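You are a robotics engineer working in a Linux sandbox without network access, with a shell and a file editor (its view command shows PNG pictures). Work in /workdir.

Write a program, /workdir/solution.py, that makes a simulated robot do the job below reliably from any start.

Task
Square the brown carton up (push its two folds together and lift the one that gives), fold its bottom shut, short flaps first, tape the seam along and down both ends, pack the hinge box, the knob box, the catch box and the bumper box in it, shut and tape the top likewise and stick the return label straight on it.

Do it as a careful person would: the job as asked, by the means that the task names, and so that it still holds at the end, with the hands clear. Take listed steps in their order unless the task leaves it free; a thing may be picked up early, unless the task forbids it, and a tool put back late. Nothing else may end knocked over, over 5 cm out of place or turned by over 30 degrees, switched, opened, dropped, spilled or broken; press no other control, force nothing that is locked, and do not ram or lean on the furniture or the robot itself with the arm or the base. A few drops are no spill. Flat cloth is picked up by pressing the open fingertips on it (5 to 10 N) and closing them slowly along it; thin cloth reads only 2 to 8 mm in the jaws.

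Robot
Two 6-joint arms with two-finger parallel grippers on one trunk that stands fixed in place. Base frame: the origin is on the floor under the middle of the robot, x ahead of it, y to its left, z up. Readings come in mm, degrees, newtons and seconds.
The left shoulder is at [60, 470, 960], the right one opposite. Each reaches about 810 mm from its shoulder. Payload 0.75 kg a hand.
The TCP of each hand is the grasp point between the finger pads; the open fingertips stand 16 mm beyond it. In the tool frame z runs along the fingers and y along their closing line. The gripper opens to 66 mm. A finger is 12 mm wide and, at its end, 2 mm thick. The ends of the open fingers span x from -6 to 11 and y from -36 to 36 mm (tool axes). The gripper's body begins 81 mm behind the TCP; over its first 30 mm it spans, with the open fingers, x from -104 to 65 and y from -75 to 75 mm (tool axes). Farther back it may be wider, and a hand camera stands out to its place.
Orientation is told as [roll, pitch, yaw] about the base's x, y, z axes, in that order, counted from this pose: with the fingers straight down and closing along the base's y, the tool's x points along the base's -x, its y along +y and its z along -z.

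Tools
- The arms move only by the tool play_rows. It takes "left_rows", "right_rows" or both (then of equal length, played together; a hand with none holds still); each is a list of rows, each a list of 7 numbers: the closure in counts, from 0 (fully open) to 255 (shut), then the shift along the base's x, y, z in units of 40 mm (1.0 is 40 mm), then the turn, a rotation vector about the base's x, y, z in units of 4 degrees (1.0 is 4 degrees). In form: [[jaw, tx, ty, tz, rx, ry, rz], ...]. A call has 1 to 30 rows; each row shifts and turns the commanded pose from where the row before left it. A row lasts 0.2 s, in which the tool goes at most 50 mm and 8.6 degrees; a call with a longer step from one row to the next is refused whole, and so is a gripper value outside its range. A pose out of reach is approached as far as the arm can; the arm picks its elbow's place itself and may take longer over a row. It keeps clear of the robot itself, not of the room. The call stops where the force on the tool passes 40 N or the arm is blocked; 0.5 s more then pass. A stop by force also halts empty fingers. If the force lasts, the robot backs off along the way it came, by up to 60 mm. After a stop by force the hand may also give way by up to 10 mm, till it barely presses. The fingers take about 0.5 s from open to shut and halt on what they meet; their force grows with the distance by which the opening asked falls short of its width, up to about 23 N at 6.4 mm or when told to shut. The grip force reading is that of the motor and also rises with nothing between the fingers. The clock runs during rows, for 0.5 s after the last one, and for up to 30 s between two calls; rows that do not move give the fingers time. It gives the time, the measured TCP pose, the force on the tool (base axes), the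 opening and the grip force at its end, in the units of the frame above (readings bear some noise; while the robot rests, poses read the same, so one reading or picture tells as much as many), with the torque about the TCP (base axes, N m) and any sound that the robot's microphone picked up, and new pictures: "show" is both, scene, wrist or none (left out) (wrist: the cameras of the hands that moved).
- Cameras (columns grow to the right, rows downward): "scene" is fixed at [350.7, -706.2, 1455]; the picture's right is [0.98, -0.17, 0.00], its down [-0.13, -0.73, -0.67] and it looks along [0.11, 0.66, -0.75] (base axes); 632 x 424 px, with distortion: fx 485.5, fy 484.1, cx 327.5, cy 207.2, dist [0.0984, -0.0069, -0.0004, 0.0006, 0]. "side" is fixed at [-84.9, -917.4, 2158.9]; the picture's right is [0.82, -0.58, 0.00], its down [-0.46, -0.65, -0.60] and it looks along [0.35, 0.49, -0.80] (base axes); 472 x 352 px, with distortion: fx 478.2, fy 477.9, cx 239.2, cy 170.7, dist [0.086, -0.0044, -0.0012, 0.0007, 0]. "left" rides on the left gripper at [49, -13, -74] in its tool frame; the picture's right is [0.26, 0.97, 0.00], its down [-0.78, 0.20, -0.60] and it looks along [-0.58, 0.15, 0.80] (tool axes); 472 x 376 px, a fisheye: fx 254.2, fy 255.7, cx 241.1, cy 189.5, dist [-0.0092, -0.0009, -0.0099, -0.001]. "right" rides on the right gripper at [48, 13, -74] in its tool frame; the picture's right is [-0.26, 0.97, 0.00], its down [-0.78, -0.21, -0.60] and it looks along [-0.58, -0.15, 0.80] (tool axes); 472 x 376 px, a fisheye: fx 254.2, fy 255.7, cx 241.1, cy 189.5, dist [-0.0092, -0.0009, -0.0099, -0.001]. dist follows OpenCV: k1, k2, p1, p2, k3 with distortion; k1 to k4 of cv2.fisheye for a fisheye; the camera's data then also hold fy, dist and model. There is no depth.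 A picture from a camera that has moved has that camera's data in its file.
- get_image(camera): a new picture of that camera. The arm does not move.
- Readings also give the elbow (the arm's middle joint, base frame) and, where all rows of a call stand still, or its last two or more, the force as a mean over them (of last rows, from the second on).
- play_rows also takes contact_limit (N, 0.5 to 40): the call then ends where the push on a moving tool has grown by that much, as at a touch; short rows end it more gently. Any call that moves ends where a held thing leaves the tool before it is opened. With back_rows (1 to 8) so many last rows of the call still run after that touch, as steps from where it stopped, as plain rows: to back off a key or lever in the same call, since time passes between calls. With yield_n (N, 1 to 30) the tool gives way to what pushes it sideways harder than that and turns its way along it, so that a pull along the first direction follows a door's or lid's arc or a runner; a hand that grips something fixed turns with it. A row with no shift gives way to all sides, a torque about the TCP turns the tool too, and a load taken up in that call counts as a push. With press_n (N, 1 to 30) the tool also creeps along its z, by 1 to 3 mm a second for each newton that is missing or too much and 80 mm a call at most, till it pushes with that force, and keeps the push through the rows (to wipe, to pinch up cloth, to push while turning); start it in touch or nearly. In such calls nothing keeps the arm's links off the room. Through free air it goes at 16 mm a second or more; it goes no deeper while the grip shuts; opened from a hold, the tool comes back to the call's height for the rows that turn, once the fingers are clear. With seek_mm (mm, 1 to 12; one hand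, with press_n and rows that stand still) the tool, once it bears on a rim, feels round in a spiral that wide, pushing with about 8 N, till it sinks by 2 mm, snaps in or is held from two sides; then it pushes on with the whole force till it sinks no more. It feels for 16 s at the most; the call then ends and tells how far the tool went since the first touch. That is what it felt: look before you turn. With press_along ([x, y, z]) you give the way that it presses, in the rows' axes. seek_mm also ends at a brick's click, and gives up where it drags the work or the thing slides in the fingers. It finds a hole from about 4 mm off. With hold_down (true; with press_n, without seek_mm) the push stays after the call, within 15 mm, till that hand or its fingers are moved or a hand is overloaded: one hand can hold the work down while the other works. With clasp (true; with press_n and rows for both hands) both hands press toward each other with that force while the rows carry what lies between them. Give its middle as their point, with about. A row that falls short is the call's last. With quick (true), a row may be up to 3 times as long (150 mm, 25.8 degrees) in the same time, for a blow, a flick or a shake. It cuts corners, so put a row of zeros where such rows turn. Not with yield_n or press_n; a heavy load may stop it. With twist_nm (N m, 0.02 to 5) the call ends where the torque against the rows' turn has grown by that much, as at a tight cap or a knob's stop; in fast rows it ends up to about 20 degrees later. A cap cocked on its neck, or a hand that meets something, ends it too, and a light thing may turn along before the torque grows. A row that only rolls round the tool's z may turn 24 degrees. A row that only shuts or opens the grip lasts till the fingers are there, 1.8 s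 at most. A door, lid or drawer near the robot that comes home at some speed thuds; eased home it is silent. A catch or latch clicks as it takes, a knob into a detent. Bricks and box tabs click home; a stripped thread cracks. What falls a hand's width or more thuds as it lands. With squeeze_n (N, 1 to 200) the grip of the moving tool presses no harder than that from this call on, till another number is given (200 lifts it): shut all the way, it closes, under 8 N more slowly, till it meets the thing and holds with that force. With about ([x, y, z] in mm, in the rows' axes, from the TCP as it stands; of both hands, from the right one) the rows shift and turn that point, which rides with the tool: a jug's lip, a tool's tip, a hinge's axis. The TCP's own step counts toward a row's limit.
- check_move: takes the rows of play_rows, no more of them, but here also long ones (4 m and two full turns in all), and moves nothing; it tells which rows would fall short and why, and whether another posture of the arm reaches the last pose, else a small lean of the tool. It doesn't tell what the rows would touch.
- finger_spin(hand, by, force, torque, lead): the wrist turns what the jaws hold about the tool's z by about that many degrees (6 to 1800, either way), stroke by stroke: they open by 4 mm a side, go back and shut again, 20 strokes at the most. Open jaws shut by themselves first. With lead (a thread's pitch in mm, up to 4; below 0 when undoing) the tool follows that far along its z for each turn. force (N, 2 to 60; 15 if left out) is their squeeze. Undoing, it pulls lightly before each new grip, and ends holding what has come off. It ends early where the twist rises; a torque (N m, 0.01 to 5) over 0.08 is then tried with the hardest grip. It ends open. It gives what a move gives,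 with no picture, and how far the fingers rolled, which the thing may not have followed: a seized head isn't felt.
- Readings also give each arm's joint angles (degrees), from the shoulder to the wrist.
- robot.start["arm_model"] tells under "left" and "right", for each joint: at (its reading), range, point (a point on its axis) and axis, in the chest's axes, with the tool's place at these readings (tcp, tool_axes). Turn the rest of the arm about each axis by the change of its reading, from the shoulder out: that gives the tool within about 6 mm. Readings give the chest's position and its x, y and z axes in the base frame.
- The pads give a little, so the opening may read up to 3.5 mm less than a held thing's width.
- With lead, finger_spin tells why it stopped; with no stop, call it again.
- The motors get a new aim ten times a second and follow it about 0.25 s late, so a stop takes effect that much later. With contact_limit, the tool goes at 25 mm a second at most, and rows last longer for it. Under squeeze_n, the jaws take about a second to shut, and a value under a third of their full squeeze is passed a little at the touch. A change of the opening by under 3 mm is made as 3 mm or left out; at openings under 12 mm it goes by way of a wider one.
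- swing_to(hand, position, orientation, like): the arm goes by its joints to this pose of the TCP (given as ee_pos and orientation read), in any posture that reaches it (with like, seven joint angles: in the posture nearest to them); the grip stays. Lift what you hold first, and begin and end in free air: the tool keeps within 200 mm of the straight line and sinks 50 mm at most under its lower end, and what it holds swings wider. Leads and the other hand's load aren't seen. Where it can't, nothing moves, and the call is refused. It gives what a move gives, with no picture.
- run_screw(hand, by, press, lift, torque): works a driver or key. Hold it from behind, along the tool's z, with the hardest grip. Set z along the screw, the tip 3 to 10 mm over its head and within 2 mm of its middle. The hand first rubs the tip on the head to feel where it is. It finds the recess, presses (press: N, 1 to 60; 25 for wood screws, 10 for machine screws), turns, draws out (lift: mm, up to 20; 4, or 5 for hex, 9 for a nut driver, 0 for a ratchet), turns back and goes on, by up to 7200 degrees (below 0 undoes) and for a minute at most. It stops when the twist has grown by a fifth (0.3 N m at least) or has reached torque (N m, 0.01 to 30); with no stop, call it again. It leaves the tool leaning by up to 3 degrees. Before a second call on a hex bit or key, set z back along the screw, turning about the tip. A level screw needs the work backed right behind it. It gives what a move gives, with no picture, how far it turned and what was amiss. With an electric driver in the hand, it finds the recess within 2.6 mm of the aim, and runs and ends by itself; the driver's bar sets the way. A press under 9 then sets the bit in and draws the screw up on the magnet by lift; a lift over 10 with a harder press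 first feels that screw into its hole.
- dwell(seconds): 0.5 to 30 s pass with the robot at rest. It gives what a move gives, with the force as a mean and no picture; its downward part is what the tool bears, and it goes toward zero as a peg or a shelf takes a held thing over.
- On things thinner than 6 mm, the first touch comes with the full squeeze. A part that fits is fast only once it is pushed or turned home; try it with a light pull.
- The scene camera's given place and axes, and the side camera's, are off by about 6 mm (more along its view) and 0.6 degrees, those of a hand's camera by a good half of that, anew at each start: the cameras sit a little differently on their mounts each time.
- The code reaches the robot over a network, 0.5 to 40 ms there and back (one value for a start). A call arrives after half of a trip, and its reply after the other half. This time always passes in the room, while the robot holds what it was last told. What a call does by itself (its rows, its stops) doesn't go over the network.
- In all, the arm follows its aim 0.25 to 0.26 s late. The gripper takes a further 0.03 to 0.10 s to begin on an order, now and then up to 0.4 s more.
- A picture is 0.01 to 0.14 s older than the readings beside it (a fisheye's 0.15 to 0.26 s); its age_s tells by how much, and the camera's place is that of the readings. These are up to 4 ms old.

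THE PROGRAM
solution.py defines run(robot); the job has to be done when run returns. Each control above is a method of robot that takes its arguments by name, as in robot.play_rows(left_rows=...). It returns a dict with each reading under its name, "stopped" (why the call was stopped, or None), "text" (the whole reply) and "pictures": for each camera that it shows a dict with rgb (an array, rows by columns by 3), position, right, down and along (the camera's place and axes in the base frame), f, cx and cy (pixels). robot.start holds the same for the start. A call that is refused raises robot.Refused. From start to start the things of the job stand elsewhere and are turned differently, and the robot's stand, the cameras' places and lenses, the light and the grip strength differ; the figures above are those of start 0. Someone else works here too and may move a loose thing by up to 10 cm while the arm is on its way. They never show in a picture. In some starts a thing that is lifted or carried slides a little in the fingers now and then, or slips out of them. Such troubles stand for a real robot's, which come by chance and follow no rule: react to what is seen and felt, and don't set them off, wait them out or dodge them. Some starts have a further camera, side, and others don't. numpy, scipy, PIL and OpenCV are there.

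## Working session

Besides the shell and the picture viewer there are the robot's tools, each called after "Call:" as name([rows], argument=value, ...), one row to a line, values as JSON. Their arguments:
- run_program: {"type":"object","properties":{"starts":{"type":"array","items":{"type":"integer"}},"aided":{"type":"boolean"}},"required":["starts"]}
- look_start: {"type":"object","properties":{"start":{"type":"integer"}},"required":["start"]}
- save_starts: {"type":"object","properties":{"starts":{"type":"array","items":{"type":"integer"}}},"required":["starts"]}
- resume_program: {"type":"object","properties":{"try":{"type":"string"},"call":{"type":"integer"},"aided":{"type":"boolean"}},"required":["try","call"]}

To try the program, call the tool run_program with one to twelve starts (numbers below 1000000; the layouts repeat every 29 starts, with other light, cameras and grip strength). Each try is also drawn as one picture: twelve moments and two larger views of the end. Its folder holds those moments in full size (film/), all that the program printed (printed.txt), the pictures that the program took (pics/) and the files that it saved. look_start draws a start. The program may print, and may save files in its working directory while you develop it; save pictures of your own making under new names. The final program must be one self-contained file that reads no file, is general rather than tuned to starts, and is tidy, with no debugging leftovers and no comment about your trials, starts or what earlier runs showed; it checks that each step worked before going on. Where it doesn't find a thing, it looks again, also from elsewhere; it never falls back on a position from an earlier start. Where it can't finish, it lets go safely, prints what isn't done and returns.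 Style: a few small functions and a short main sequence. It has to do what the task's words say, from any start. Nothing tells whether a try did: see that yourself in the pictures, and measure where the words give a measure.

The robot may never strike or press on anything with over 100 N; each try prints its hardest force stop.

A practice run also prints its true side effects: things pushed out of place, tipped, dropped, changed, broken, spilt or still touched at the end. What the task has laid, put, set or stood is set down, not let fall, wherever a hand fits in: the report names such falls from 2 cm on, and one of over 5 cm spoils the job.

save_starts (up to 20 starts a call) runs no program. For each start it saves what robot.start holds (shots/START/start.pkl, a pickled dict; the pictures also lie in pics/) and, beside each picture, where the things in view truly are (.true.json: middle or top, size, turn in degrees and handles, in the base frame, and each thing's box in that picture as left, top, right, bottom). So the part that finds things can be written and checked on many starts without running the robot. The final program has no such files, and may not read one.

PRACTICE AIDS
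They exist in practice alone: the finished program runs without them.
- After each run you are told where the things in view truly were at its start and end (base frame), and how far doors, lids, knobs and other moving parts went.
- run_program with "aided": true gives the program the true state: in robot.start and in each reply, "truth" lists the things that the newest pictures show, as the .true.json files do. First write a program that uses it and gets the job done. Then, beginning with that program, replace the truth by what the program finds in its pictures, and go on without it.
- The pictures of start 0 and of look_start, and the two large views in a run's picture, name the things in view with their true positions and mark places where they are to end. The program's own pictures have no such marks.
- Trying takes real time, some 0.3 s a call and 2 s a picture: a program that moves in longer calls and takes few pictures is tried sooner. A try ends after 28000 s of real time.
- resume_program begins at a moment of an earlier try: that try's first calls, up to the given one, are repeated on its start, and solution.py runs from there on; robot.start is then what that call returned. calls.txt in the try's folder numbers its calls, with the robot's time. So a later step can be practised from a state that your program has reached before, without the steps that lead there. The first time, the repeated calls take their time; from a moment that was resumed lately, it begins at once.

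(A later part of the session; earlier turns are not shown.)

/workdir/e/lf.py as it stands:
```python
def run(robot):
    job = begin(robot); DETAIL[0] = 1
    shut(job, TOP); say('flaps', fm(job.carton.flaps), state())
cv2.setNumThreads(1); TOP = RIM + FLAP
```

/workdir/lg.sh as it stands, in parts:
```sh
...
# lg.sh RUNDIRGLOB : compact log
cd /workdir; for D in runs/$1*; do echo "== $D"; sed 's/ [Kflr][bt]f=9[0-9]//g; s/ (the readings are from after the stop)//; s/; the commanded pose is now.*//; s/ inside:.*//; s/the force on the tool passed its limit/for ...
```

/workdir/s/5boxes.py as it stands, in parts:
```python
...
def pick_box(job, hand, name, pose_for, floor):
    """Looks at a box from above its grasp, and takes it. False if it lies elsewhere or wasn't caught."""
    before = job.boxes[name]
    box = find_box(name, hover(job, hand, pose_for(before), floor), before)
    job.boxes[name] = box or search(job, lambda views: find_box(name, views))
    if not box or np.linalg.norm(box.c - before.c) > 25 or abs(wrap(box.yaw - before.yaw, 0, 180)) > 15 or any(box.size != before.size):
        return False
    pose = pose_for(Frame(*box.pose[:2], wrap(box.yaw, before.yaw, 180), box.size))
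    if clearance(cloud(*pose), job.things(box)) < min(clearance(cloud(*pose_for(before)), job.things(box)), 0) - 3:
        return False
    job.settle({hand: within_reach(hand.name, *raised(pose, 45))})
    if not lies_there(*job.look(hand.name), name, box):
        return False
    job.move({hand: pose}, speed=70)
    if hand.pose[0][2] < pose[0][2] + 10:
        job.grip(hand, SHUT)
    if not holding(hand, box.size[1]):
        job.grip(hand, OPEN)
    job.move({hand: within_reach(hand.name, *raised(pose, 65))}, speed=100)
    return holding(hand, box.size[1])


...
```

```bash
cd /workdir; cut -c1-220 runs/115_start20/log.txt | tail -12; sed -i 's/TOP = RIM + FLAP/TOP = RIM/' e/lf.py; sed -i 's/pose\[0\]\[2\] + 10:/pose[0][2] + 8:/' s/5boxes.py; ls runs/114_start15/ck_3*; ./mk.sh e/lf.py 114_start15 368
```

```text
   clasped #116 l: tip -114,-4,162 e -6,-6,-6 F -14,1,-1 w0 | r: tip 120,0,162 e 30,-0,-2 F 11,4,-0 w0 |  Kbf=5 fbf=53 lbf=97 lw=87 rbf=98 carton:305,-159,867 y-51 t90 inside:365,-110,912 y-51
   carried #117 l: tip -114,-3,170 e -6,-6,-9 F -10,-0,-5 w0 | r: tip 120,2,175 e 31,1,-1 F 11,1,-3 w0 |  Kbf=5 fbf=53 lbf=97 lw=87 rbf=98 carton:307,-159,878 y-51 t90 inside:366,-109,922 y-51
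   carried #118 l: tip -114,16,171 e -4,-8,-9 F -1,-3,-2 w0 | r: tip 120,28,176 e 35,1,-0 F 7,-7,-1 w0 |  Kbf=5 fbf=53 lbf=97 lw=87 rbf=98 carton:327,-147,880 y-49 t91 inside:384,-95,923 y-49
   carried #119 l: tip -117,39,173 e -5,-7,-7 F -3,-3,-3 w0 | r: tip 117,55,175 e 37,1,-1 F 6,-6,-1 w0 |  Kbf=5 fbf=53 lbf=97 lw=87 rbf=98 carton:345,-130,881 y-48 t91 inside:402,-77,924 y-48
   carried #120 l: tip -118,39,162 e -5,-7,-5 F -8,-2,3 w0 | r: tip 116,52,163 e 36,-1,-2 F 10,1,2 w0 |  Kbf=5 fbf=53 lbf=97 lw=87 rbf=98 carton:343,-130,869 y-48 t91 inside:400,-78,912 y-48
   stiff l 0 3,63,228 10,8,5  Kbf=20 fbf=90 lbf=97 lw=87 rbf=98 carton:343,-126,866 y-48 t90 inside:401,-75,911 y-48
   stiff l 2 3,55,225 0,7,2  Kbf=29 fbf=90 lbf=97 lw=87 rbf=98 carton:343,-126,866 y-48 t90 inside:400,-75,911 y-48
  #132 !! hands (9, 2) slack (24, 'l', 2)
   held #133 l: tip 2,31,188 e 9,-1,32 F -6,1,21 w0 | r: tip 2,-29,187 e 1,7,21 F 1,-2,20 w0 |  Kbf=91 Ktf=2 fbf=90 lbf=97 lw=87 rbf=98 carton:343,-127,866 y-48 t90 inside:401,-75,911 y-48
  #134 !! hands (10, 0) slack (12, 'r', 0)
[fold_long_flaps] #134 t=269  Kbf=53 fbf=53 lbf=97 lw=87 rbf=98 carton:342,-128,866 y-48 t90 inside:400,-77,911 y-48
flaps 54,53,87,88  Kbf=53 fbf=53 lbf=97 lw=87 rbf=98 carton:342,-128,866 y-48 t90 inside:400,-77,911 y-48
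runs/114_start15/ck_312.bin
runs/114_start15/ck_323.bin
runs/114_start15/ck_343.bin
runs/114_start15/ck_368.bin
runs/114_start15/ck_378.bin
runs/114_start15/ck_388.bin
```

Call:
resume_program(try="114_start15", call=368, aided=true)

```text
start 15: the program ran to its end; ended at 729 s after 18 calls; force stops 0; side effects: none; picture: runs/116_start15/film.png
truly, at the start (base frame, mm): brown carton middle [428.0, -33.0, 742.0], turned -80.0 degrees; hinge box middle [375.0, 179.0, 755.0], turned -167.0 degrees; brown carton inside top [384.0, -40.0, 818.0], turned -80.0 degrees; knob box middle [308.0, 296.0, 760.0], turned -29.0 degrees; catch box middle [534.0, 162.0, 754.0], turned 122.0 degrees; bumper box middle [419.0, 286.0, 752.0], turned -36.0 degrees; return label middle [530.0, 322.0, 815.0], turned -93.0 degrees; brown carton front bottom flap middle [340.0, -48.0, 742.0], turned to 0.0 degrees (shut 90.0, open 0.0); brown carton left bottom flap middle [338.0, -13.0, 748.0], turned to 0.0 degrees (shut 90.0, open 0.0); brown carton back bottom flap middle [366.0, -196.0, 751.0], turned to 0.0 degrees (shut 90.0, open 0.0); brown carton left wall middle [421.0, 2.0, 748.0], turned to 2.0 degrees (shut 90.0, open 0.0); brown carton back wall middle [454.0, -180.0, 751.0], turned to 178.0 degrees (shut 90.0, open 0.0); brown carton right bottom flap middle [376.0, -230.0, 744.0], turned to -0.0 degrees (shut 90.0, open 0.0); brown carton right wall middle [460.0, -215.0, 744.0], turned to 2.0 degrees (shut 90.0, open 0.0); label feeder middle [556.0, 320.0, 777.0], turned -93.0 degrees; brown carton left top flap middle [505.0, 17.0, 748.0], turned to 0.0 degrees (shut 90.0, open 0.0)
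truly, at the end (base frame, mm): brown carton middle [435.0, -29.0, 792.0], turned -51.0 degrees; hinge box middle [364.0, -39.0, 762.0], turned -142.0 degrees; knob box middle [402.0, -86.0, 766.0], turned 40.0 degrees; catch box middle [342.0, 3.0, 761.0], turned 38.0 degrees; bumper box middle [457.0, -125.0, 759.0], turned -132.0 degrees; return label middle [530.0, 322.0, 815.0], turned -93.0 degrees; brown carton back top flap middle [344.0, -112.0, 866.0], turned to 53.3 degrees (shut 90.0, open 0.0); brown carton left top flap middle [332.0, -22.0, 840.0], turned to 88.8 degrees (shut 90.0, open 0.0); brown carton front top flap middle [411.0, -48.0, 866.0], turned to 53.3 degrees (shut 90.0, open 0.0); brown carton left wall middle [307.0, 6.0, 792.0], turned to 87.5 degrees (shut 90.0, open 0.0); brown carton right top flap middle [423.0, -138.0, 838.0], turned to 91.6 degrees (shut 90.0, open 0.0); brown carton back wall middle [320.0, -131.0, 792.0], turned to 92.5 degrees (shut 90.0, open 0.0); brown carton right wall middle [449.0, -166.0, 792.0], turned to 87.5 degrees (shut 90.0, open 0.0); brown carton back bottom flap middle [350.0, -107.0, 742.0], turned to 90.1 degrees (shut 90.0, open 0.0); brown carton right bottom flap middle [423.0, -138.0, 745.0], turned to 89.8 degrees (shut 90.0, open 0.0)
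truly, parts that move: brown carton front bottom flap turns from 90 (shut) to 0 (open) degrees: 0 at the start, -0.3 to 90.9 on the way, 90 at the end; brown carton left bottom flap turns from 90 (shut) to 0 (open) degrees: 0 at the start, 0 to 160.3 on the way, 89.7 at the end; brown carton back bottom flap turns from 90 (shut) to 0 (open) degrees: 0 at the start, -11.6 to 90.9 on the way, 90.1 at the end; brown carton left wall turns from 90 (shut) to 0 (open) degrees: 2 at the start, 2 to 135 on the way, 87.5 at the end; brown carton back wall turns from 90 (shut) to 0 (open) degrees: 178 at the start, 45 to 178 on the way, 92.5 at the end; brown carton right bottom flap turns from 90 (shut) to 0 (open) degrees: -0 at the start, -0 to 162.3 on the way, 89.8 at the end; brown carton right wall turns from 90 (shut) to 0 (open) degrees: 2 at the start, 2 to 135 on the way, 87.5 at the end; brown carton left top flap turns from 90 (shut) to 0 (open) degrees: 0 at the start, 0 to 146.3 on the way, 88.8 at the end
```

```bash
cd /workdir; cut -c1-220 runs/116_start15/log.txt | tail -22; python3 fl.py 116_start15 369 400
```

```text
  #375 !! hands (99, 0) slack (0, 'r', 1)
  #376 !! hands (55, 6) slack (0, 'r', 0)
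   stiff r 0 -2,-54,151 1,-12,4  Ktf=30 ftf=90 ltf=90 lw=87 rbf=90 rtf=92 carton:435,-29,792 y-51 t90
  #379 !! hands (18, 3) slack (0, 'r', 3)
   held #380 l: tip 1,22,110 e 9,-8,23 F -6,0,20 w0 | r: tip -1,-28,113 e -4,6,18 F 1,-8,22 w0 |  Ktf=90 ftf=90 ltf=91 lw=88 rbf=90 rtf=92 carton:435,-29,792 y-51 t90
  #381 !! hands (11, 0) slack (1, 'r', 0)
[fold_long_flaps] #381 t=726  Ktf=53 ftf=53 ltf=89 lw=88 rbf=90 rtf=92 carton:435,-29,792 y-51 t90
flaps 53,53,90,89  Kbf=90 Ktf=53 ftf=53 ltf=89 lw=88 rbf=90 rtf=92 carton:435,-29,792 y-51 t90
374 d_long_flaps:6 l: [ -1 169 130] F[2 1 1] r: [  2 -99 163] F[0 1 1] dF [0 0] 0 ftf=-50
375 _long_flaps:12 l: [ -1 169 129] F[1 2 2] r: [  2 -76  93] F[ 1 -5  1] dF [0 0] 0 ftf=-50
376 _long_flaps:13 l: [  2  27 111] F[-6  1 21] r: [  1 -75  94] F[0 1 0] dF [0 2] 1 ftf=90
377 d_stiff_flap:3 l: [  2  27 111] F[-6  1 21] r: [  0 -66 162] F[ 2 -9  2] dF [0 2] 1 ftf=90 Ktf=9
378 d_stiff_flap:5 l: [  2  28 111] F[-7  0 21] r: [  0 -48 151] F[  1 -12   4] dF [0 2] 1 ftf=90 Ktf=30
379 d_stiff_flap:9 l: [  2  28 110] F[-6  0 20] r: [  1 -23 113] F[ 1 -9 21] dF [0 2] 1 Ktf=90 ftf=90
380 _long_flaps:17 l: [  3  28 110] F[-6  0 20] r: [  1 -22 113] F[ 1 -8 22] dF [1 3] 1 Ktf=90 ftf=90
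381 _long_flaps:19 l: [  4  43 188] F[ 1  0 -3] r: [  2 -35 191] F[ 0  1 -3] dF [1 3] 1 ftf=53 Ktf=53
382 view_carton:1 l: [-191    2  311] F[ 6 -2  3] r: [  18 -162  332] F[-1  1 -2] dF [1 3] 1 Ktf=53 ftf=53
```

```bash
cd /workdir; grep -h 'STOP.*held thing' runs/1[01]*/log.txt | grep -v 'fold_short\|withdraw' | sed 's/; the comm.*//; s/stopped in//' | cut -c1-110 | sort -k3 | uniq | head -40; grep -H 'pick . [a-z]* False w[0-5]' runs/1[01]*/log.txt | cut -c1-110
```

```text
  #42 STOP ['carry:11', 'make_room:6']  row 18 (left hand): the held thing left the tool
  #304 STOP ['carry:11', 'pack_box:6']  row 3 (left hand): the held thing left the tool
  #318 STOP ['carry:11', 'pack_box:6']  row 5 (left hand): the held thing left the tool
  #213 STOP ['hang_gun:3', 'tape:6']  row 7 (right hand): the held thing left the tool
  #495 STOP ['hang_gun:3', 'tape:8']  row 9 (right hand): the held thing left the tool
  #328 STOP ['hover:2', 'pick_box:3']  row 1 (left hand): the held thing left the tool
  #21 STOP ['pick_box:13', 'pick_box:1']  row 4 (left hand): the held thing left the tool
  #41 STOP ['pick_box:13', 'pick_box:1']  row 4 (left hand): the held thing left the tool
  #325 STOP ['pick_box:13', 'pick_box:1']  row 4 (right hand): the held thing left the tool
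  #247 STOP ['pick_box:15', 'pick_box:1']  row 4 (left hand): the held thing left the tool
  #363 STOP ['pick_box:15', 'pick_box:1']  row 4 (left hand): the held thing left the tool
  #40 STOP ['pick_box:15', 'pick_box:1']  row 4 (left hand): the held thing left the tool
runs/114_start22/log.txt:  #327 pick l hinge False w40.9 ('in tool', '4,-12,76', 't', 3)
```

```bash
cd /workdir; ls; wc -l s/*.py; cat mk.sh; cat e/full.py
```

```text
P
P1
P2
P3
P4
__pycache__
base.py
bx.py
d
dn.py
e
exp
fl.py
geo.py
guns.json
last.sh
last_old.sh
lg.sh
mk.sh
mont.py
pics
pk.py
runs
s
s_110
s_111
s_113
s_114
shots
solution.py
src
start0
sub.py
t_a.py
t_a2.py
t_cal.py
t_cal2.py
t_cal3.py
t_cl.py
t_cl2.py
t_cl3.py
t_col.py
t_col2.py
t_f.py
t_f2.py
t_fit.py
t_fl.py
t_g1.py
t_g2.py
t_g3.py
t_g4.py
t_g5.py
t_gun.py
t_id.py
t_id2.py
t_js.py
t_k.py
t_kin.py
t_kp.py
t_kp2.py
t_lag.py
t_lay.py
t_lay2.py
t_p1.py
t_p2.py
t_p3.py
t_p4.py
t_p5.py
t_p6.py
t_pack.py
t_pack2.py
t_pg.py
t_r1.py
t_r2.py
t_r3.py
t_r4.py
t_r5.py
t_s1.py
t_s2.py
t_shape.py
t_st.py
t_tape.py
t_tape2.py
t_truth.py
t_v1.py
t_view.py
t_x.py
tl.py
tp.sh
tq.py
v
vis.py
  188 s/1geo.py
  237 s/2see.py
  137 s/3rig.py
  105 s/4job.py
  156 s/5boxes.py
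  105 s/6carton.py
  227 s/7flaps.py
  123 s/8pack.py
  217 s/8tape.py
   61 s/8xlabel.py
   89 s/9run.py
 1645 total
#!/bin/bash
# mk.sh e/X.py [try call]   (try: 068 or 068_start6)
cd /workdir; cat s/[0-9]*.py d/dev.py d/hooks.py "$1" > solution.py
if [ -n "$2" ]; then echo "RESUME = '$(base64 -w0 $(ls runs/$2*/ck_$3.bin | head -1))'" >> solution.py; fi
python3 -m py_compile solution.py
def run(robot):
    job, steps = begin(robot), list(STEPS)[FIRST:]
    try:
        while steps:
            say('==', list(STEPS).index(steps[0]), steps[0]); mark(job, 'step')
            STEPS[steps[0]](job)
            del steps[0]
        job.park(*job.hands); mark(job, 'done')
        print("The carton is packed, taped and labelled.")
    except Failed as trouble:
        withdraw(job)
        print(f"Gave up because {trouble}. Not done: {', '.join(steps)}.")
FIRST = 0; GUN[0] = 1; cv2.setNumThreads(1)
```

```bash
cd /workdir; cat s/3rig.py s/9run.py s/8xlabel.py
```

```text
# ---------------------------------------------------------------- moving and looking

class Hand:
    """One arm: its pose as read, the reading aimed at, and the command that should bring that reading about."""

    def __init__(self, name, calibration):
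        self.name, self.calibration, self.jaw = name, calibration, OPEN

    def corrected(self, p, R, sign=1):
        return nudged(self.name, p, R, sign * self.calibration.of(self.name)[6:])

    @property
    def pose(self):
        return self.corrected(*self.reading)

    @property
    def aim(self):
        return self.corrected(*self.target)

    def tip(self, aside=0.0):
        p, R = self.pose
        return p + TIP * R[:, 2] + np.sign(R[2, 1]) * aside * R[:, 1]

    def read(self, reply, anew):
        R = Rotation.from_euler("xyz", reply[self.name + "_orientation"], degrees=True).as_matrix() @ tool(0, 0)
        self.reading, self.width = (vec(*reply[self.name + "_ee_pos"]), R), reply[self.name + "_gripper_width"]
        self.force = vec(*reply[self.name + "_contact_force"])
        if anew:
            self.target, self.drift = self.reading, np.zeros(3)
            self.command = self.lead(*self.aim, self.jaw)

    def trim(self, off):
        """What the hand is off its aim in free air goes into the next command."""
        self.command = (self.command[0] + off, *self.command[1:])

    def lead(self, p, R, jaw):
        """Makes the pose the hand's aim, and gives the command that allows for the joints' errors, sag and friction."""
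        before, self.target, self.jaw = joints(self.name, *self.target), self.corrected(p, R, -1), jaw
        q = joints(self.name, *self.target)
        self.drift = np.clip(self.drift + (q - before)[:3] / 0.15, -1, 1)
        load = 6.6 * sin(q[1] + 11.3) + 4.0 * sin(q[1] + q[2])
        extra = vec(0.1, 0.28 + 0.06 * load, 0.42) * self.drift - vec(0, 0.25 + 0.11 * load, 0.45)
        return (*nudged(self.name, *self.target, np.r_[extra, 0, 0, 0]), jaw)


def split(poses, goals, length, angle):
    """Steps from the poses to the goals, as many for every hand, within a length, an angle and what shoulder and elbow do with ease."""
    n = 1
    for h in goals:
        (p, R), (p1, R1) = poses[h][:2], goals[h][:2]
        a, b = joints(h.name, p, R), joints(h.name, p1, R1)
        n = int(np.ceil(max(n, np.linalg.norm(p1 - p) / length, np.linalg.norm(rotvec(R1 @ R.T)) / angle,
                            abs(b[1] - a[1]) / np.interp(b[1], (25, 55), (7, 4)), abs(b[2] - a[2]) / 9)))
    between = lambda a, b, k: (a[0] + k * (b[0] - a[0]), spun(k * rotvec(b[1] @ a[1].T)) @ a[1], b[2])
    return [{h: between(poses[h], goals[h], k / n) for h in goals} for k in range(1, n + 1)]


def flight(hand, goal, floor):
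    """Way points that rise, cross joint by joint with all of the hand above the floor height, and come down on the goal."""
    lifted = lambda pose: within_reach(hand.name, *above(*pose[:2], floor))
    a, b = (joints(hand.name, *lifted(pose)) for pose in (hand.aim, goal))
    way = [lifted(posed(hand.name, a + (b - a) * k)) for k in np.linspace(0, 1, 7)]
    return way[:1] + [(*pose, *goal[2:]) for pose in way[1:]] + [goal]


class Rig:
    """The two arms and the cameras."""

    def __init__(self, robot):
        self.robot, self.calibration = robot, Calibration()
        self.left, self.right = self.hands = Hand("left", self.calibration), Hand("right", self.calibration)
        self.note(robot.start, True)
        self.first = [self.view(*item) for item in robot.start["pictures"].items()]
        self.fixed = [view.camera for view in self.first if not view.read]

    def note(self, reply, anew=False):
        self.reply = reply
        for hand in self.hands:
            hand.read(reply, anew)

    def view(self, camera, data):
        return View(camera, data, self.calibration, {hand.name: hand.reading for hand in self.hands}.get(camera))

    def look(self, *cameras):
        return [self.view(name, self.robot.get_image(camera=name)["pictures"][name]) for name in cameras]

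    def move(self, paths, speed=150.0, spin=35.0, rest=0, **options):
        """The hands go through their way points (TCP, axes[, jaw]) together. Gives the sounds heard meanwhile."""
        paths = {h: [path] if isinstance(path, tuple) else path for h, path in paths.items()}
        steps, heard = [{h: h.command for h in paths}], ""
        for i in range(max(map(len, paths.values()))):
            goals = {h: (*path[min(i, len(path) - 1)], h.jaw)[:3] for h, path in paths.items()}
            for step in split({h: h.aim for h in paths}, goals, 0.2 * speed, 0.2 * spin):
                steps += split(steps[-1], {h: h.lead(*step[h]) for h in paths}, 49.0, 8.4)
        steps += steps[-1:] * rest
        for first in range(0, len(steps) - 1, 30):
            part, rows = steps[first:first + 31], {}
            for h in paths:
                poses, h.command = [step[h] for step in part], part[-1][h]
                rows[h.name + "_rows"] = [[int(b[2]), *((b[0] - a[0]) / 40).tolist(), *(rotvec(b[1] @ a[1].T) / 4).tolist()]
                                          for a, b in zip(poses, poses[1:])]
            reply = self.robot.play_rows(**rows, **options)
            short = re.findall(r"short by ([\d.]+) mm and ([\d.]+) degrees", reply["text"])
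            off = max(np.linalg.norm(reply[h.name + "_ee_pos"] - h.command[0]) for h in paths)
            stop = reply["stopped"] or ("out of reach" if any(float(mm) > 12 or float(deg) > 6 or off > 45 for mm, deg in short) else None)
            self.note(reply, bool(stop))
            if stop:
                raise Failed(f"a move was stopped: {stop}")
            heard += reply.get("heard") or ""
        return heard

    def settle(self, paths, speed=150.0, spin=35.0):
        """A move that comes to rest in free air."""
        self.move(paths, speed, spin, rest=2)
        for hand in paths:
            hand.trim(hand.reading[0] - hand.target[0])

    def fly(self, goals, floor=195):
        self.settle({h: flight(h, goal, floor) for h, goal in goals.items()}, 220, 42)

    def shift(self, hand, by, **options):
        p, R = hand.aim
        self.move({hand: (p + by, R)}, **options)

    def grip(self, hand, jaw, rest=2, **options):
        self.move({hand: (*hand.aim, jaw)}, rest=rest, **options)

    def wait(self, seconds):
        self.note(self.robot.dwell(seconds=seconds))


def gaze(target, distance, azimuth, tilt, roll=0.0):
    """The hand's pose that has a target well in view of its camera, beside the fingers."""
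    R = tool(azimuth, tilt, roll)
    return target - R @ vec(48 - distance * sin(15), 0, distance * cos(15) - 74), R


# ---------------------------------------------------------------- the job

def withdraw(job):
    """Sets down what a hand still holds, and takes both hands away."""
    for hand in job.hands:
        with suppress(Failed):
            if hand.width > 8 and hand.jaw == SHUT:
                for _ in range(4):
                    job.move({hand: hand.pose}, rest=28, press_n=3, press_along=[0, 0, -1])
                    job.note(job.reply, True)
                job.grip(hand, OPEN)
            elif hand.width > 0.8:
                job.grip(hand, min(hand.jaw, jaw_for(25)))
            job.settle({hand: [drawn_back(hand.aim, 25), within_reach(hand.name, *above(*drawn_back(hand.aim, 25), 190))]}, 100)
    with suppress(Failed):
        job.park(*job.hands)


def persist(job, step, *args):
    """Does a step; where it goes wrong, the hands draw back and it is begun anew."""
    outer = job.attempt
    try:
        for attempt in range(4):
            job.attempt = attempt
            try:
                return step(job, *args)
            except Failed as trouble:
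                if attempt == 3:
                    raise
                print(f"Trying again: {trouble}.")
                withdraw(job)
    finally:
        job.attempt = outer


def square_up(job):
    if job.attempt and see_lying(job, 127):
        return
    see_flat(job, job.carton)
    bring_round(job)
    flat = job.carton
    square(job)
    if not see_lying(job, 127):
        job.carton = flat
        raise Failed("the carton is not square")


def set_upright(job, end, top):
    job.spot = work_spot(job)
    if see_lying(job, end):
        stand_up(job, end)
    line_up(job, top, UNFOLDED)


def turn_over(job):
    persist(job, lay_down)
    persist(job, set_upright, 54, RIM)


def pack(job):
    persist(job, open_wide)
    for name in BOXES:
        persist(job, pack_box, name)


STEPS = {"find the things": survey,
         "clear the work place": lambda job: persist(job, make_room),
         "square the carton": lambda job: persist(job, square_up),
         "stand it bottom up": lambda job: persist(job, set_upright, 127, RIM + FLAP),
         "shut and tape the bottom": lambda job: persist(job, tape, RIM + FLAP),
         "turn it over": turn_over,
         "pack the boxes": pack,
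         "shut and tape the top": lambda job: persist(job, tape, RIM),
         "stick the label on": label_top}


def run(robot):
    job, steps = Job(robot), list(STEPS)
    try:
        while steps:
            STEPS[steps[0]](job)
            del steps[0]
        job.park(*job.hands)
        print("The carton is packed, taped and labelled.")
    except Failed as trouble:
        withdraw(job)
        print(f"Gave up because {trouble}. Not done: {', '.join(steps)}.")


# ---------------------------------------------------------------- the label

LABEL_TILT, BITE, BESIDE = 60, 14, 36


def take_label(job):
    """The left hand pinches the end of the label that stands out from the feeder, and peels it off. Gives the roll of the fingers."""
    hand = job.left

    def at(roll, w, z, jaw):
        return at_tip(job.feeder.at(0, w - 72, 75 + z), tool(job.feeder.yaw + 90, LABEL_TILT, roll), jaw)
    roll, views = max((90, -90), key=lambda roll: merit(hand, at(roll, 0, 0, OPEN), [job.carton])), []
    job.park(job.right)
    for w, z, go in ((-70, 130, lambda path: job.fly(path, 130)), (-50, 60, job.settle)):
        go({hand: at(roll, w, z, OPEN)})
        views += job.look("left")
    job.feeder = find_feeder(views, job.feeder) or search(job, find_feeder)
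    job.fly({hand: at(roll, -40, 50, jaw_for(28))}, 60)
    job.settle({hand: at(roll, -22, 2, jaw_for(28))}, 90)
    job.move({hand: at(roll, BITE, -1, jaw_for(28))}, speed=40, rest=1)
    job.move({hand: at(roll, BITE, 5, SHUT)}, rest=3)
    label_tell(job, 'shut', job.feeder)
    job.move({hand: [at(roll, BITE - 5, 20, SHUT), at(roll, BITE - 20, 50, SHUT)]}, speed=40)
    job.settle({hand: at(roll, -50, 140, SHUT)}, 80)
    label_tell(job, 'off', job.feeder)
    if find_feeder(job.look("left", *job.fixed), job.feeder, 20):
        raise Failed("the label is still on its feeder")
    return roll


def lay_label(job, roll):
    """The left hand lays the label on the far flap, free end first, and lets go while the right holds it down. The right then dabs it on."""
    F, (left, right) = job.carton, job.hands
    held = lambda s, z, jaw=SHUT: at_tip(F.at(s, BESIDE, RIM + z), tool(F.yaw, LABEL_TILT, roll), jaw)
    on = lambda s, w, z, force=0: pushing("right", at_tip(F.at(s, BESIDE + w, RIM + z), tool(F.yaw + 130, 30), SHUT), -force * UP)
    dab = lambda s, w: [on(s, w, 14), on(s, w, 0, 6), on(s, w, 0, 6), on(s, w, 14)]
    job.fly({left: held(-15, 110)}, RIM + 60)
    job.move({left: [held(-15, 68), held(-24, 55), held(-35, 35), held(-40, 20), held(-42, 12)]}, speed=35, rest=1)
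    label_tell(job, 'down', F)
    job.fly({right: on(35, 0, 40)}, RIM + 40)
    job.move({right: dab(35, 0) + dab(20, 0) + dab(5, 0)[:-1]}, speed=60, rest=1)
    job.move({left: held(-42, 11, jaw_for(14))}, speed=30, rest=2)
    job.move({left: [held(s, z, jaw_for(14)) for s, z in ((-85, 12), (-110, 25), (-130, 70))]}, speed=35)
    label_tell(job, 'back', F)
    job.move({right: [on(5, 0, 14), *[way for w in (0, -24, 24) for s in range(48, -49, -16) for way in dab(s, w)], on(-48, 24, 60)]}, speed=90)
    label_tell(job, 'wiped', F)


def label_top(job):
    """The carton is drawn aside, which leaves room before the feeder."""
    job.spot = Frame(400, -190, -50)
    line_up(job, RIM, SHUT_TOP)
    lay_label(job, persist(job, take_label))
    views = view_carton(job, RIM + 40)
    F = find_upright(views, job.carton, RIM, SHUT_TOP) or job.carton
    fit = find(label_shape(RIM + 2), ["white"], F.moved(0, BESIDE).pose + (0, 0, 90), views, 50, range(-20, 21, 10), hiding=())
    say('   label', fm(F.of(vec(*fit.values[:2], 0))[:2]), '%.1f %.2f/%d' % (fit.values[2] - F.yaw - 90, fit.share, fit.agreed))
    if not sure(fit, 0.3, 20) or abs(wrap(fit.values[2] - F.yaw - 90, 0, 180)) > 8:
        raise Failed("the label is not seen straight on the carton")
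```

```bash
cd /workdir; cat s/4job.py s/5boxes.py s/6carton.py
```

```text
# ---------------------------------------------------------------- finding the things

# Pairs of looks at the table, for the left and the right hand: target x and y, distance, azimuth, tilt and roll.
SURVEY = [((600, 170, 340, -25, 12, 0), (450, 0, 380, 65, 32, -20)), ((430, 200, 360, -5, 15, -30), (440, -170, 360, 40, 8, 35)),
          ((430, -20, 370, -85, 22, -35), (470, -330, 380, -20, 20, -35)), ((440, -160, 380, -45, 32, 20), (520, -520, 400, -5, 0, 0))]
SHIFTS = np.array([(0, 0, 0), (-40, 60, 0), (-100, -40, 0)])  # for looking again from elsewhere
HOME = {"left": (vec(340, 300, 1020), tool(-35, 15)), "right": (vec(340, -380, 1020), tool(35, 15))}


class Job(Rig):
    """The robot, and what is known of the things on the table."""

    def __init__(self, robot):
        super().__init__(robot)
        self.boxes, self.attempt = {}, 0
        self.carton = self.gun = self.feeder = self.table = self.spot = self.gun_rest = self.held = None

    def things(self, *but):
        return [F for F in (*self.boxes.values(), self.carton, self.gun, self.feeder) if F not in but]

    def inside(self, points):
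        """How far the points keep from the table's edge."""
        return min(cv2.pointPolygonTest(self.table, tuple(p[:2]), True) for p in points)

    def park(self, *hands):
        away = {h: (*HOME[h.name], OPEN) for h in hands if np.linalg.norm(h.aim[0] - HOME[h.name][0]) > 5}
        if away:
            self.fly(away)

    def look_round(self, shift):
        views = []
        for pair in SURVEY:
            self.fly({h: (*above(*gaze(vec(x, y, TABLE) + shift, *rest), 195), OPEN) for h, (x, y, *rest) in zip(self.hands, pair)})
            views += self.look("left", "right")
        return views + self.look(*self.fixed)


def sure(fit, share=0.7, least=15):
    return fit.share > share and fit.agreed > least


def find_flat(views, near=None):
    guess, span = ((450, -250, -85), 300) if near is None else (near.pose, 130)
    fit = find(flat_carton, ["card"], guess, views, span, range(-45, 46, 10), reaches=(40, 30, 22, 14, 8, 5, 5))
    if sure(fit, 0.75, 80):
        fit.learn()
        return Frame(*fit.values, (372, 254, 13))


def find_box(name, views, near=None):
    """A box as it lies: on its bottom or, after a fall, on a side or an end."""
    length, width, height = BOXES[name]
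    guess, span = ((450, 60, 0), 340) if near is None else (near.pose, 130)
    best = None
    for size in ((length, width, height), (length, height, width), (width, height, length)):
        fit = find(box_shape(*size), BOX_PAINTS[name], guess, views, span, range(0, 180, 20))
        if best is None or fit.score > best[0].score:
            best = fit, size
        if sure(fit, 0.85):
            break
    if sure(best[0]):
        if len(views) > 2:
            best[0].learn()
        return Frame(*best[0].values, best[1])


def find_gun(views, near=None):
    guess, span, turns = ((480, -480, 0), 300, 180) if near is None else (near.pose, 130, 72)
    fits = {side: find(lying_gun(side), ["blue"], guess, views, span, range(-turns, turns, 12), hiding=("dark", "white")[:1 + (side < 0)])
            for side in (1, -1)}
    side = max(fits, key=lambda side: fits[side].score)
    if sure(fits[side]):
        F = Frame(*fits[side].values, (307, 125, 58))
        F.side = side
        return F


def find_feeder(views, near=None, span=130):
    """The feeder with the end of the label that stands out from it, found by that label."""
    guess, span = ((600, 170, -90), 260) if near is None else (near.moved(0, -15).pose, span)
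    fit = find(label_shape(75), ["white"], guess, views, span, range(-45, 46, 15), hiding=())
    if sure(fit, 0.3, 20):
        return Frame(*fit.values).moved(0, 15, (120, 144, 77))


def find_table(views):
    """The outline of the table's top."""
    grid = np.dstack([*np.mgrid[150:800:5, -900:600:5], np.full((130, 300), TABLE)])
    seen = sum(sample(view.shows(["table"]), view.pixels(grid)) > 0 for view in views)
    return cv2.convexHull(np.float32(grid[cv2.morphologyEx(np.uint8(seen > 1), cv2.MORPH_OPEN, np.ones((7, 7))) > 0][:, :2]))


def survey(job):
    """Looks the table over with both hands, which also calibrates them, till everything is found."""
    for shift in SHIFTS:
        views = job.look_round(shift) + [view for view in job.first if view.read and not shift.any()]
        job.carton = find_flat(views)
        job.boxes = {name: find_box(name, views) for name in BOXES}
        job.carton, job.gun, job.feeder = find_flat(views, job.carton), find_gun(views), find_feeder(views)
        if None not in job.things():
            job.table, job.gun_rest = find_table(views), job.gun
            return
    raise Failed("not all things were found on the table")


# ---------------------------------------------------------------- carrying boxes

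def grasp(box, flip, tilt, lean=0.0, ahead=0.0, floor=0.0):
    """The hand astride a box, which it takes across its width near the top, with the fingers tilted along its length."""
    way, height = heading(box.yaw + flip), max(box.size[2] - 17, 7 + 0.3 * abs(lean))
    return at_tip(box.at(0, 0, floor + height) + (ahead + 14 * sin(tilt)) * way, turn(way, lean) @ tool(box.yaw + flip, tilt))


def raised(pose, by):
    return (pose[0] + by * UP, *pose[1:])


def drawn_back(pose, by):
    return (pose[0] - by * pose[1][:, 2], *pose[1:])


def merit(hand, pose, things):
    """How easy a pose is for the arm, and how clear of the table and the things."""
    points = cloud(*pose)
    return 2 * min(slack(hand.name, *pose), 10) + min(clearance(points, things), points[:len(BODY), 2].min() - TABLE, 12)


def free_places(job, name):
    """The best free places for a box on the left part of the table, with their worth."""
    box = job.boxes[name]
    others = [F.moved(0, 0, F.size + (0, 30, 0)) for F in job.things(box)]

    def worth(F):
        points = F.moved(0, 0, F.size + (0, 10, 0)).footprint()
        least = points[:, 1].min()
        wish = 2 * min(least - 130, 0) + 0.03 * min(least, 230) - 0.01 * F.c[0] + 3 * abs(F.u[1])
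        return 2 * min(clearance(points, others), 8) + 2 * min(job.inside(points[[0, 4, -5, -1]]) - 8, 0) + wish
    places = [Frame(x, y, yaw, box.size) for x in range(290, 590, 15) for y in range(160, 360, 10) for yaw in (-90, -45, 0)]
    return sorted(((worth(F), F) for F in places), key=lambda place: -place[0])[:40]


def plan_carry(job, name, places):
    """The merit of the left hand's best way to carry a box to one of the places, that place, and the grasps at both ends."""
    hand, box, things = job.left, job.boxes[name], job.things(job.boxes[name])
    holds = [(flip, tilt, lean) for flip in (0, 180) for tilt in (0, 12, 24, 36) for lean in (0, -8, 8)]
    holds = sorted(((merit(hand, grasp(box, *h), things) - 0.1 * h[1] - 0.4 * abs(h[2]), h) for h in holds), key=lambda h: -h[0])[:5]
    plans = [(first + worth + merit(hand, grasp(F, flip, *h[1:]), things), F, grasp(box, *h), grasp(F, flip, *h[1:]))
             for first, h in holds for worth, F in places for flip in (0, 180)]
    return max(plans, key=lambda plan: plan[0])


def hover(job, hand, pose, floor):
    """Brings the hand to where its camera sees what it would grasp at this pose, and gives that picture."""
    job.fly({hand: (*within_reach(hand.name, *above(*drawn_back(pose, 135), 75)), OPEN)}, floor)
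    return job.look(hand.name)


def search(job, finder):
    """Looks for a thing that isn't where it was."""
    for shift in SHIFTS:
        found = finder(job.look_round(shift))
        if found:
            job.park(*job.hands)
            return found
    raise Failed("a thing is no longer to be found")


def holding(hand, width):
    return width - 7 < hand.width < width + 4


def lies_there(view, name, box):
    """Whether the picture shows the box's paints where its top should be."""
    top = box.moved(0, 0, 0.7 * box.size).footprint() + box.size[2] * UP
    seen = sample(view.shows(BOX_PAINTS[name]), view.pixels(top[None]))
    say('   there', name, (seen > 0).sum(), (seen < 0).sum())
    return seen.sum() > 0


def pick_box(job, hand, name, pose_for, floor):
    """Looks at a box from above its grasp, and takes it. False if it lies elsewhere or wasn't caught."""
    before = job.boxes[name]
    box = find_box(name, hover(job, hand, pose_for(before), floor), before)
    job.boxes[name] = box or search(job, lambda views: find_box(name, views))
    if not box or np.linalg.norm(box.c - before.c) > 25 or abs(wrap(box.yaw - before.yaw, 0, 180)) > 15 or any(box.size != before.size):
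        return False
    pose = pose_for(Frame(*box.pose[:2], wrap(box.yaw, before.yaw, 180), box.size))
    if clearance(cloud(*pose), job.things(box)) < min(clearance(cloud(*pose_for(before)), job.things(box)), 0) - 3:
        return False
    job.settle({hand: within_reach(hand.name, *raised(pose, 45))})
    if not lies_there(*job.look(hand.name), name, box):
        return False
    job.move({hand: pose}, speed=70)
    if hand.pose[0][2] < pose[0][2] + 8:
        job.grip(hand, SHUT)
    if not holding(hand, box.size[1]):
        job.grip(hand, OPEN)
    job.move({hand: within_reach(hand.name, *raised(pose, 65))}, speed=100)
    return holding(hand, box.size[1])


def carry(job, name, places):
    """The left hand takes a box to one of the places, which a function gives."""
    hand = job.left
    job.park(job.right)
    for _ in range(8):
        before = job.boxes[name]
        _, place, taken, put = plan_carry(job, name, places())
        follow = lambda F: (F.at(*before.of(taken[0])), turn(UP, F.yaw - before.yaw) @ taken[1])
        if slack("left", *taken) < 6 or clearance(cloud(*taken), job.things(before)) < -2:
            draw_nearer(job, name)
        elif pick_box(job, hand, name, follow, 90 + job.carton.size[2]):
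            job.fly({hand: within_reach(hand.name, *raised(put, 55))}, 105)
            if holding(hand, before.size[1]):
                job.move({hand: raised(put, -1)}, speed=70)
                job.grip(hand, OPEN)
                job.move({hand: within_reach(hand.name, *raised(put, 50))})
                job.boxes[name] = place
                return
    raise Failed(f"the {name} box could not be moved")


def pressing(hand, track):
    """The hand's easiest way along a track for its shut fingertips."""
    ways = [[at_tip(p, tool(bearing(p - SHOULDER[hand.name]), tilt), SHUT) for p in track] for tilt in (0, 12, 24, 36, 44)]
    return max(ways, key=lambda way: min(ease(hand.name, way), 12))


def drag(job, tracks):
    """Presses one hand or both on a thing, and slides it over the table along their tracks."""
    ways = {h: pressing(h, track) for h, track in tracks.items()}
    job.park(*set(job.hands) - set(ways))
    job.fly({h: raised(way[0], 35) for h, way in ways.items()}, 110)
    job.move({h: raised(way[0], 1) for h, way in ways.items()}, speed=80)
    job.move(ways, speed=60, rest=2, press_n=6, press_along=[0, 0, -1])
    job.settle({h: raised(way[-1], 45) for h, way in ways.items()})


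def draw_nearer(job, name):
    """Slides a box along a free way towards the left arm. It is pressed behind its middle, lest it tip."""
    box = job.boxes[name]
    after = lambda by: Frame(*(box.pose + by), box.size)
    room = lambda by: min(clearance(after(k * by).footprint(), job.things(box)) for k in (0.3, 0.6, 1, 1.2))
    by = max((90 * heading(a) for a in range(60, 220, 10)), key=lambda by: min(room(by), 15) + min(job.inside([box.c + by]), 70)
             - 0.2 * np.linalg.norm(box.c + by - SHOULDER["left"]))
    track = box.at(0, 0, box.size[2]) + np.outer((-0.13, 0.87), by)
    drag(job, {max(job.hands, key=lambda h: ease(h.name, pressing(h, track))): track})
    job.park(*job.hands)
    job.fly({job.left: gaze(box.c + by, 380, bearing(box.c + by - SHOULDER["left"]), 30)})
    job.boxes[name] = find_box(name, job.look("left"), after(by)) or search(job, lambda views: find_box(name, views))


def make_room(job):
    """Moves the boxes that lie where the carton is handled to the left, the easiest first."""
    for _ in BOXES:
        names = [name for name, box in job.boxes.items() if box.footprint()[:, 1].min() < 120]
        if names:
            name = max(names, key=lambda n: plan_carry(job, n, free_places(job, n))[0] + 0.02 * job.boxes[n].c[1])
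            carry(job, name, lambda: free_places(job, name))


# ---------------------------------------------------------------- squaring the carton

def wedging(F, lean, w=-137, z=0):
    """The shut left fingers at the flat carton's near edge, where the lower layer stands out a little."""
    return at_tip(F.at(-60, w, z), tool(F.yaw + 90, 43, 90) @ turn((0, 1, 0), -lean), SHUT)


def lifting(F, twist, tilt, roll):
    """The right hand's lower finger beside the right fold, against it, on the arc that this fold makes, and away again."""
    arc = [(33 + 142 * cos(a), 2 + 142 * sin(a)) for a in (0, 12, 25, 40, 55, 70, 85, 100, 115, 128, 138)]
    return [at_tip(F.at(s, -62, z), tool(F.yaw + 180 - twist, tilt, roll), OPEN, aside=-33) for s, z in [(201, 0), *arc, (15, 168), (115, 180)]]


def plan_square(job, F):
    """The merit of squaring the carton at this place, and the best lean of the left hand and way of the right."""
    things = job.things(job.carton)
    left = max((merit(job.left, wedging(F, lean, -125, 0), things) - 0.1 * abs(lean - 15), lean) for lean in (10, 20, 30))
    ways = [(lifting(F, twist, tilt, roll), 0.1 * abs(twist - 20) + 0.2 * abs(tilt - 40)) for twist in (20, 40, 0) for tilt in (40, 32) for roll in (90, -90)]
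    right = max(((min(merit(job.right, way[0], things), 12 + 2 * ease("right", way[:12:5])) - cost, way) for way, cost in ways), key=lambda w: w[0])
    room = gap(F.moved(-25, 5, F.size + (50, 10, 0)), things)
    firm = job.inside([F.at(-60, -137, 0), F.at(201, -62, 0)])
    behind = max(632, job.table[..., 0].min() + 385) - F.footprint()[:, 0].max()
    return min(left[0], right[0], 15 + room, 10 + firm, 25 + behind), left[1], right[1]


def turning(A, B):
    return [[A.towards(B, k).at(s, w, 10) for k in np.linspace(0, 1, 4)] for s, w in ((-155, -45), (140, 0))]


def plan_slide(job, goal):
    """The merit of the best place to which the right hand slides the flat carton before both turn it to the goal, and that place."""
    F, things = job.carton, job.things(job.carton)

    def worth(via):
        room = min(gap(a.towards(b, k), things) for a, b in ((F, via), (via, goal)) for k in (0.3, 0.5, 0.7, 0.9))
        return min(room, 15) + 3 * min(ease("left", pressing(job.left, turning(via, goal)[0][:1])), 4) - 5 * (via is not F)
    vias = [Frame(*goal.at(s, w, 0)[:2], F.yaw, F.size) for s in (-50, -25, 0, 25) for w in (-50, -25, 0)]
    return max(((worth(via), via) for via in [F] + vias), key=lambda plan: plan[0])


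def see_flat(job, near):
    job.fly({job.right: (*gaze(near.c, 360, bearing(near.c - SHOULDER["right"]), 10), OPEN)})
    job.carton = find_flat(job.look("right", *job.fixed), near) or search(job, find_flat)


def bring_round(job):
    """Slides and turns the flat carton to where both hands can work on it."""
    places = [Frame(x, y, yaw, job.carton.size) for x in range(430, 500, 15) for y in range(-300, -50, 25) for yaw in (-102, -110, -118)]
    best, goal = max(((min(plan_square(job, F)[0], 25) - 0.01 * np.linalg.norm(F.pose - (450, -170, -105)), F) for F in places), key=lambda p: p[0])
    for tries in range(7):
        F = job.carton
        if plan_square(job, F)[0] > best - 6 - 2 * tries:
            return
        via = plan_slide(job, goal)[1]
        if np.linalg.norm(via.c - F.c) > 15:
            drag(job, {job.right: [F.at(0, 0, 11), via.at(0, 0, 11)]})
        else:
            via = goal
            drag(job, dict(zip(job.hands, turning(F, goal))))
            job.park(job.left)
        see_flat(job, via)
    raise Failed("the flat carton could not be brought within reach")


def touch(job, poses):
    """How much higher than reckoned each hand meets the table at its pose."""
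    job.settle({h: raised(pose, 7) for h, pose in poses.items()}, 80)
    job.move({h: h.aim for h in poses}, rest=9, press_n=3, press_along=[0, 0, -1])
    heights = {h: h.pose[0][2] - pose[0][2] for h, pose in poses.items()}
    job.settle({h: raised(pose, heights[h] + 12) for h, pose in poses.items()}, 80)
    return heights


def square(job):
    """The left hand holds the lower layer down, while the right pushes the other fold towards it and lifts that till the creases have set."""
    left, right = job.hands
    _, lean, way = plan_square(job, job.carton)
    job.fly({left: raised(wedging(job.carton, lean), 130), right: raised(way[0], 130)}, 110)
    before, F = job.carton, find_flat(job.look("left", "right"), job.carton)
    if not F or np.linalg.norm(F.pose - before.pose) > 15:
        raise Failed("the flat carton has moved")
    job.carton, (_, lean, way) = F, plan_square(job, F)
    heights = touch(job, {left: wedging(F, lean), right: way[0]})
    way, edge = [raised(pose, heights[right]) for pose in way], lambda w, z: wedging(F, lean, w, heights[left] + z)
    job.move({left: edge(-137, 6), right: raised(way[0], 7)}, speed=40, rest=1)
    tell(job, 'lev', F)
    job.move({left: edge(-114, 6)}, speed=40, rest=1)
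    tell(job, 'in', F, 'l')
    job.move({left: pushing("left", edge(-114, 3.5), 2 * F.v - 10 * UP)}, speed=20, rest=2)
    tell(job, 'pressed %.1f' % (left.tip()[2] - TABLE - heights[left]), F, 'l')
    if not 1.2 < left.tip()[2] - TABLE - heights[left] < 6.5:
        raise Failed("the left fingers missed the carton's lower layer")
    job.move({right: [raised(way[1], 3), *way[2:4]]}, speed=45, rest=1)
    tell(job, '25', F)
    job.carton = F.moved(-75, 10, (227, 254, 157))
    job.move({right: way[4:11]}, speed=100)
    with suppress(Failed):  # the carton may go no farther
        job.move({right: way[11]}, speed=30)
    job.wait(12)
    tell(job, '135', F)
    job.move({right: way[12:]})
    job.move({left: [edge(-118, 12), edge(-150, 30), edge(-160, 120)]})
    tell(job, 'off', F)
```

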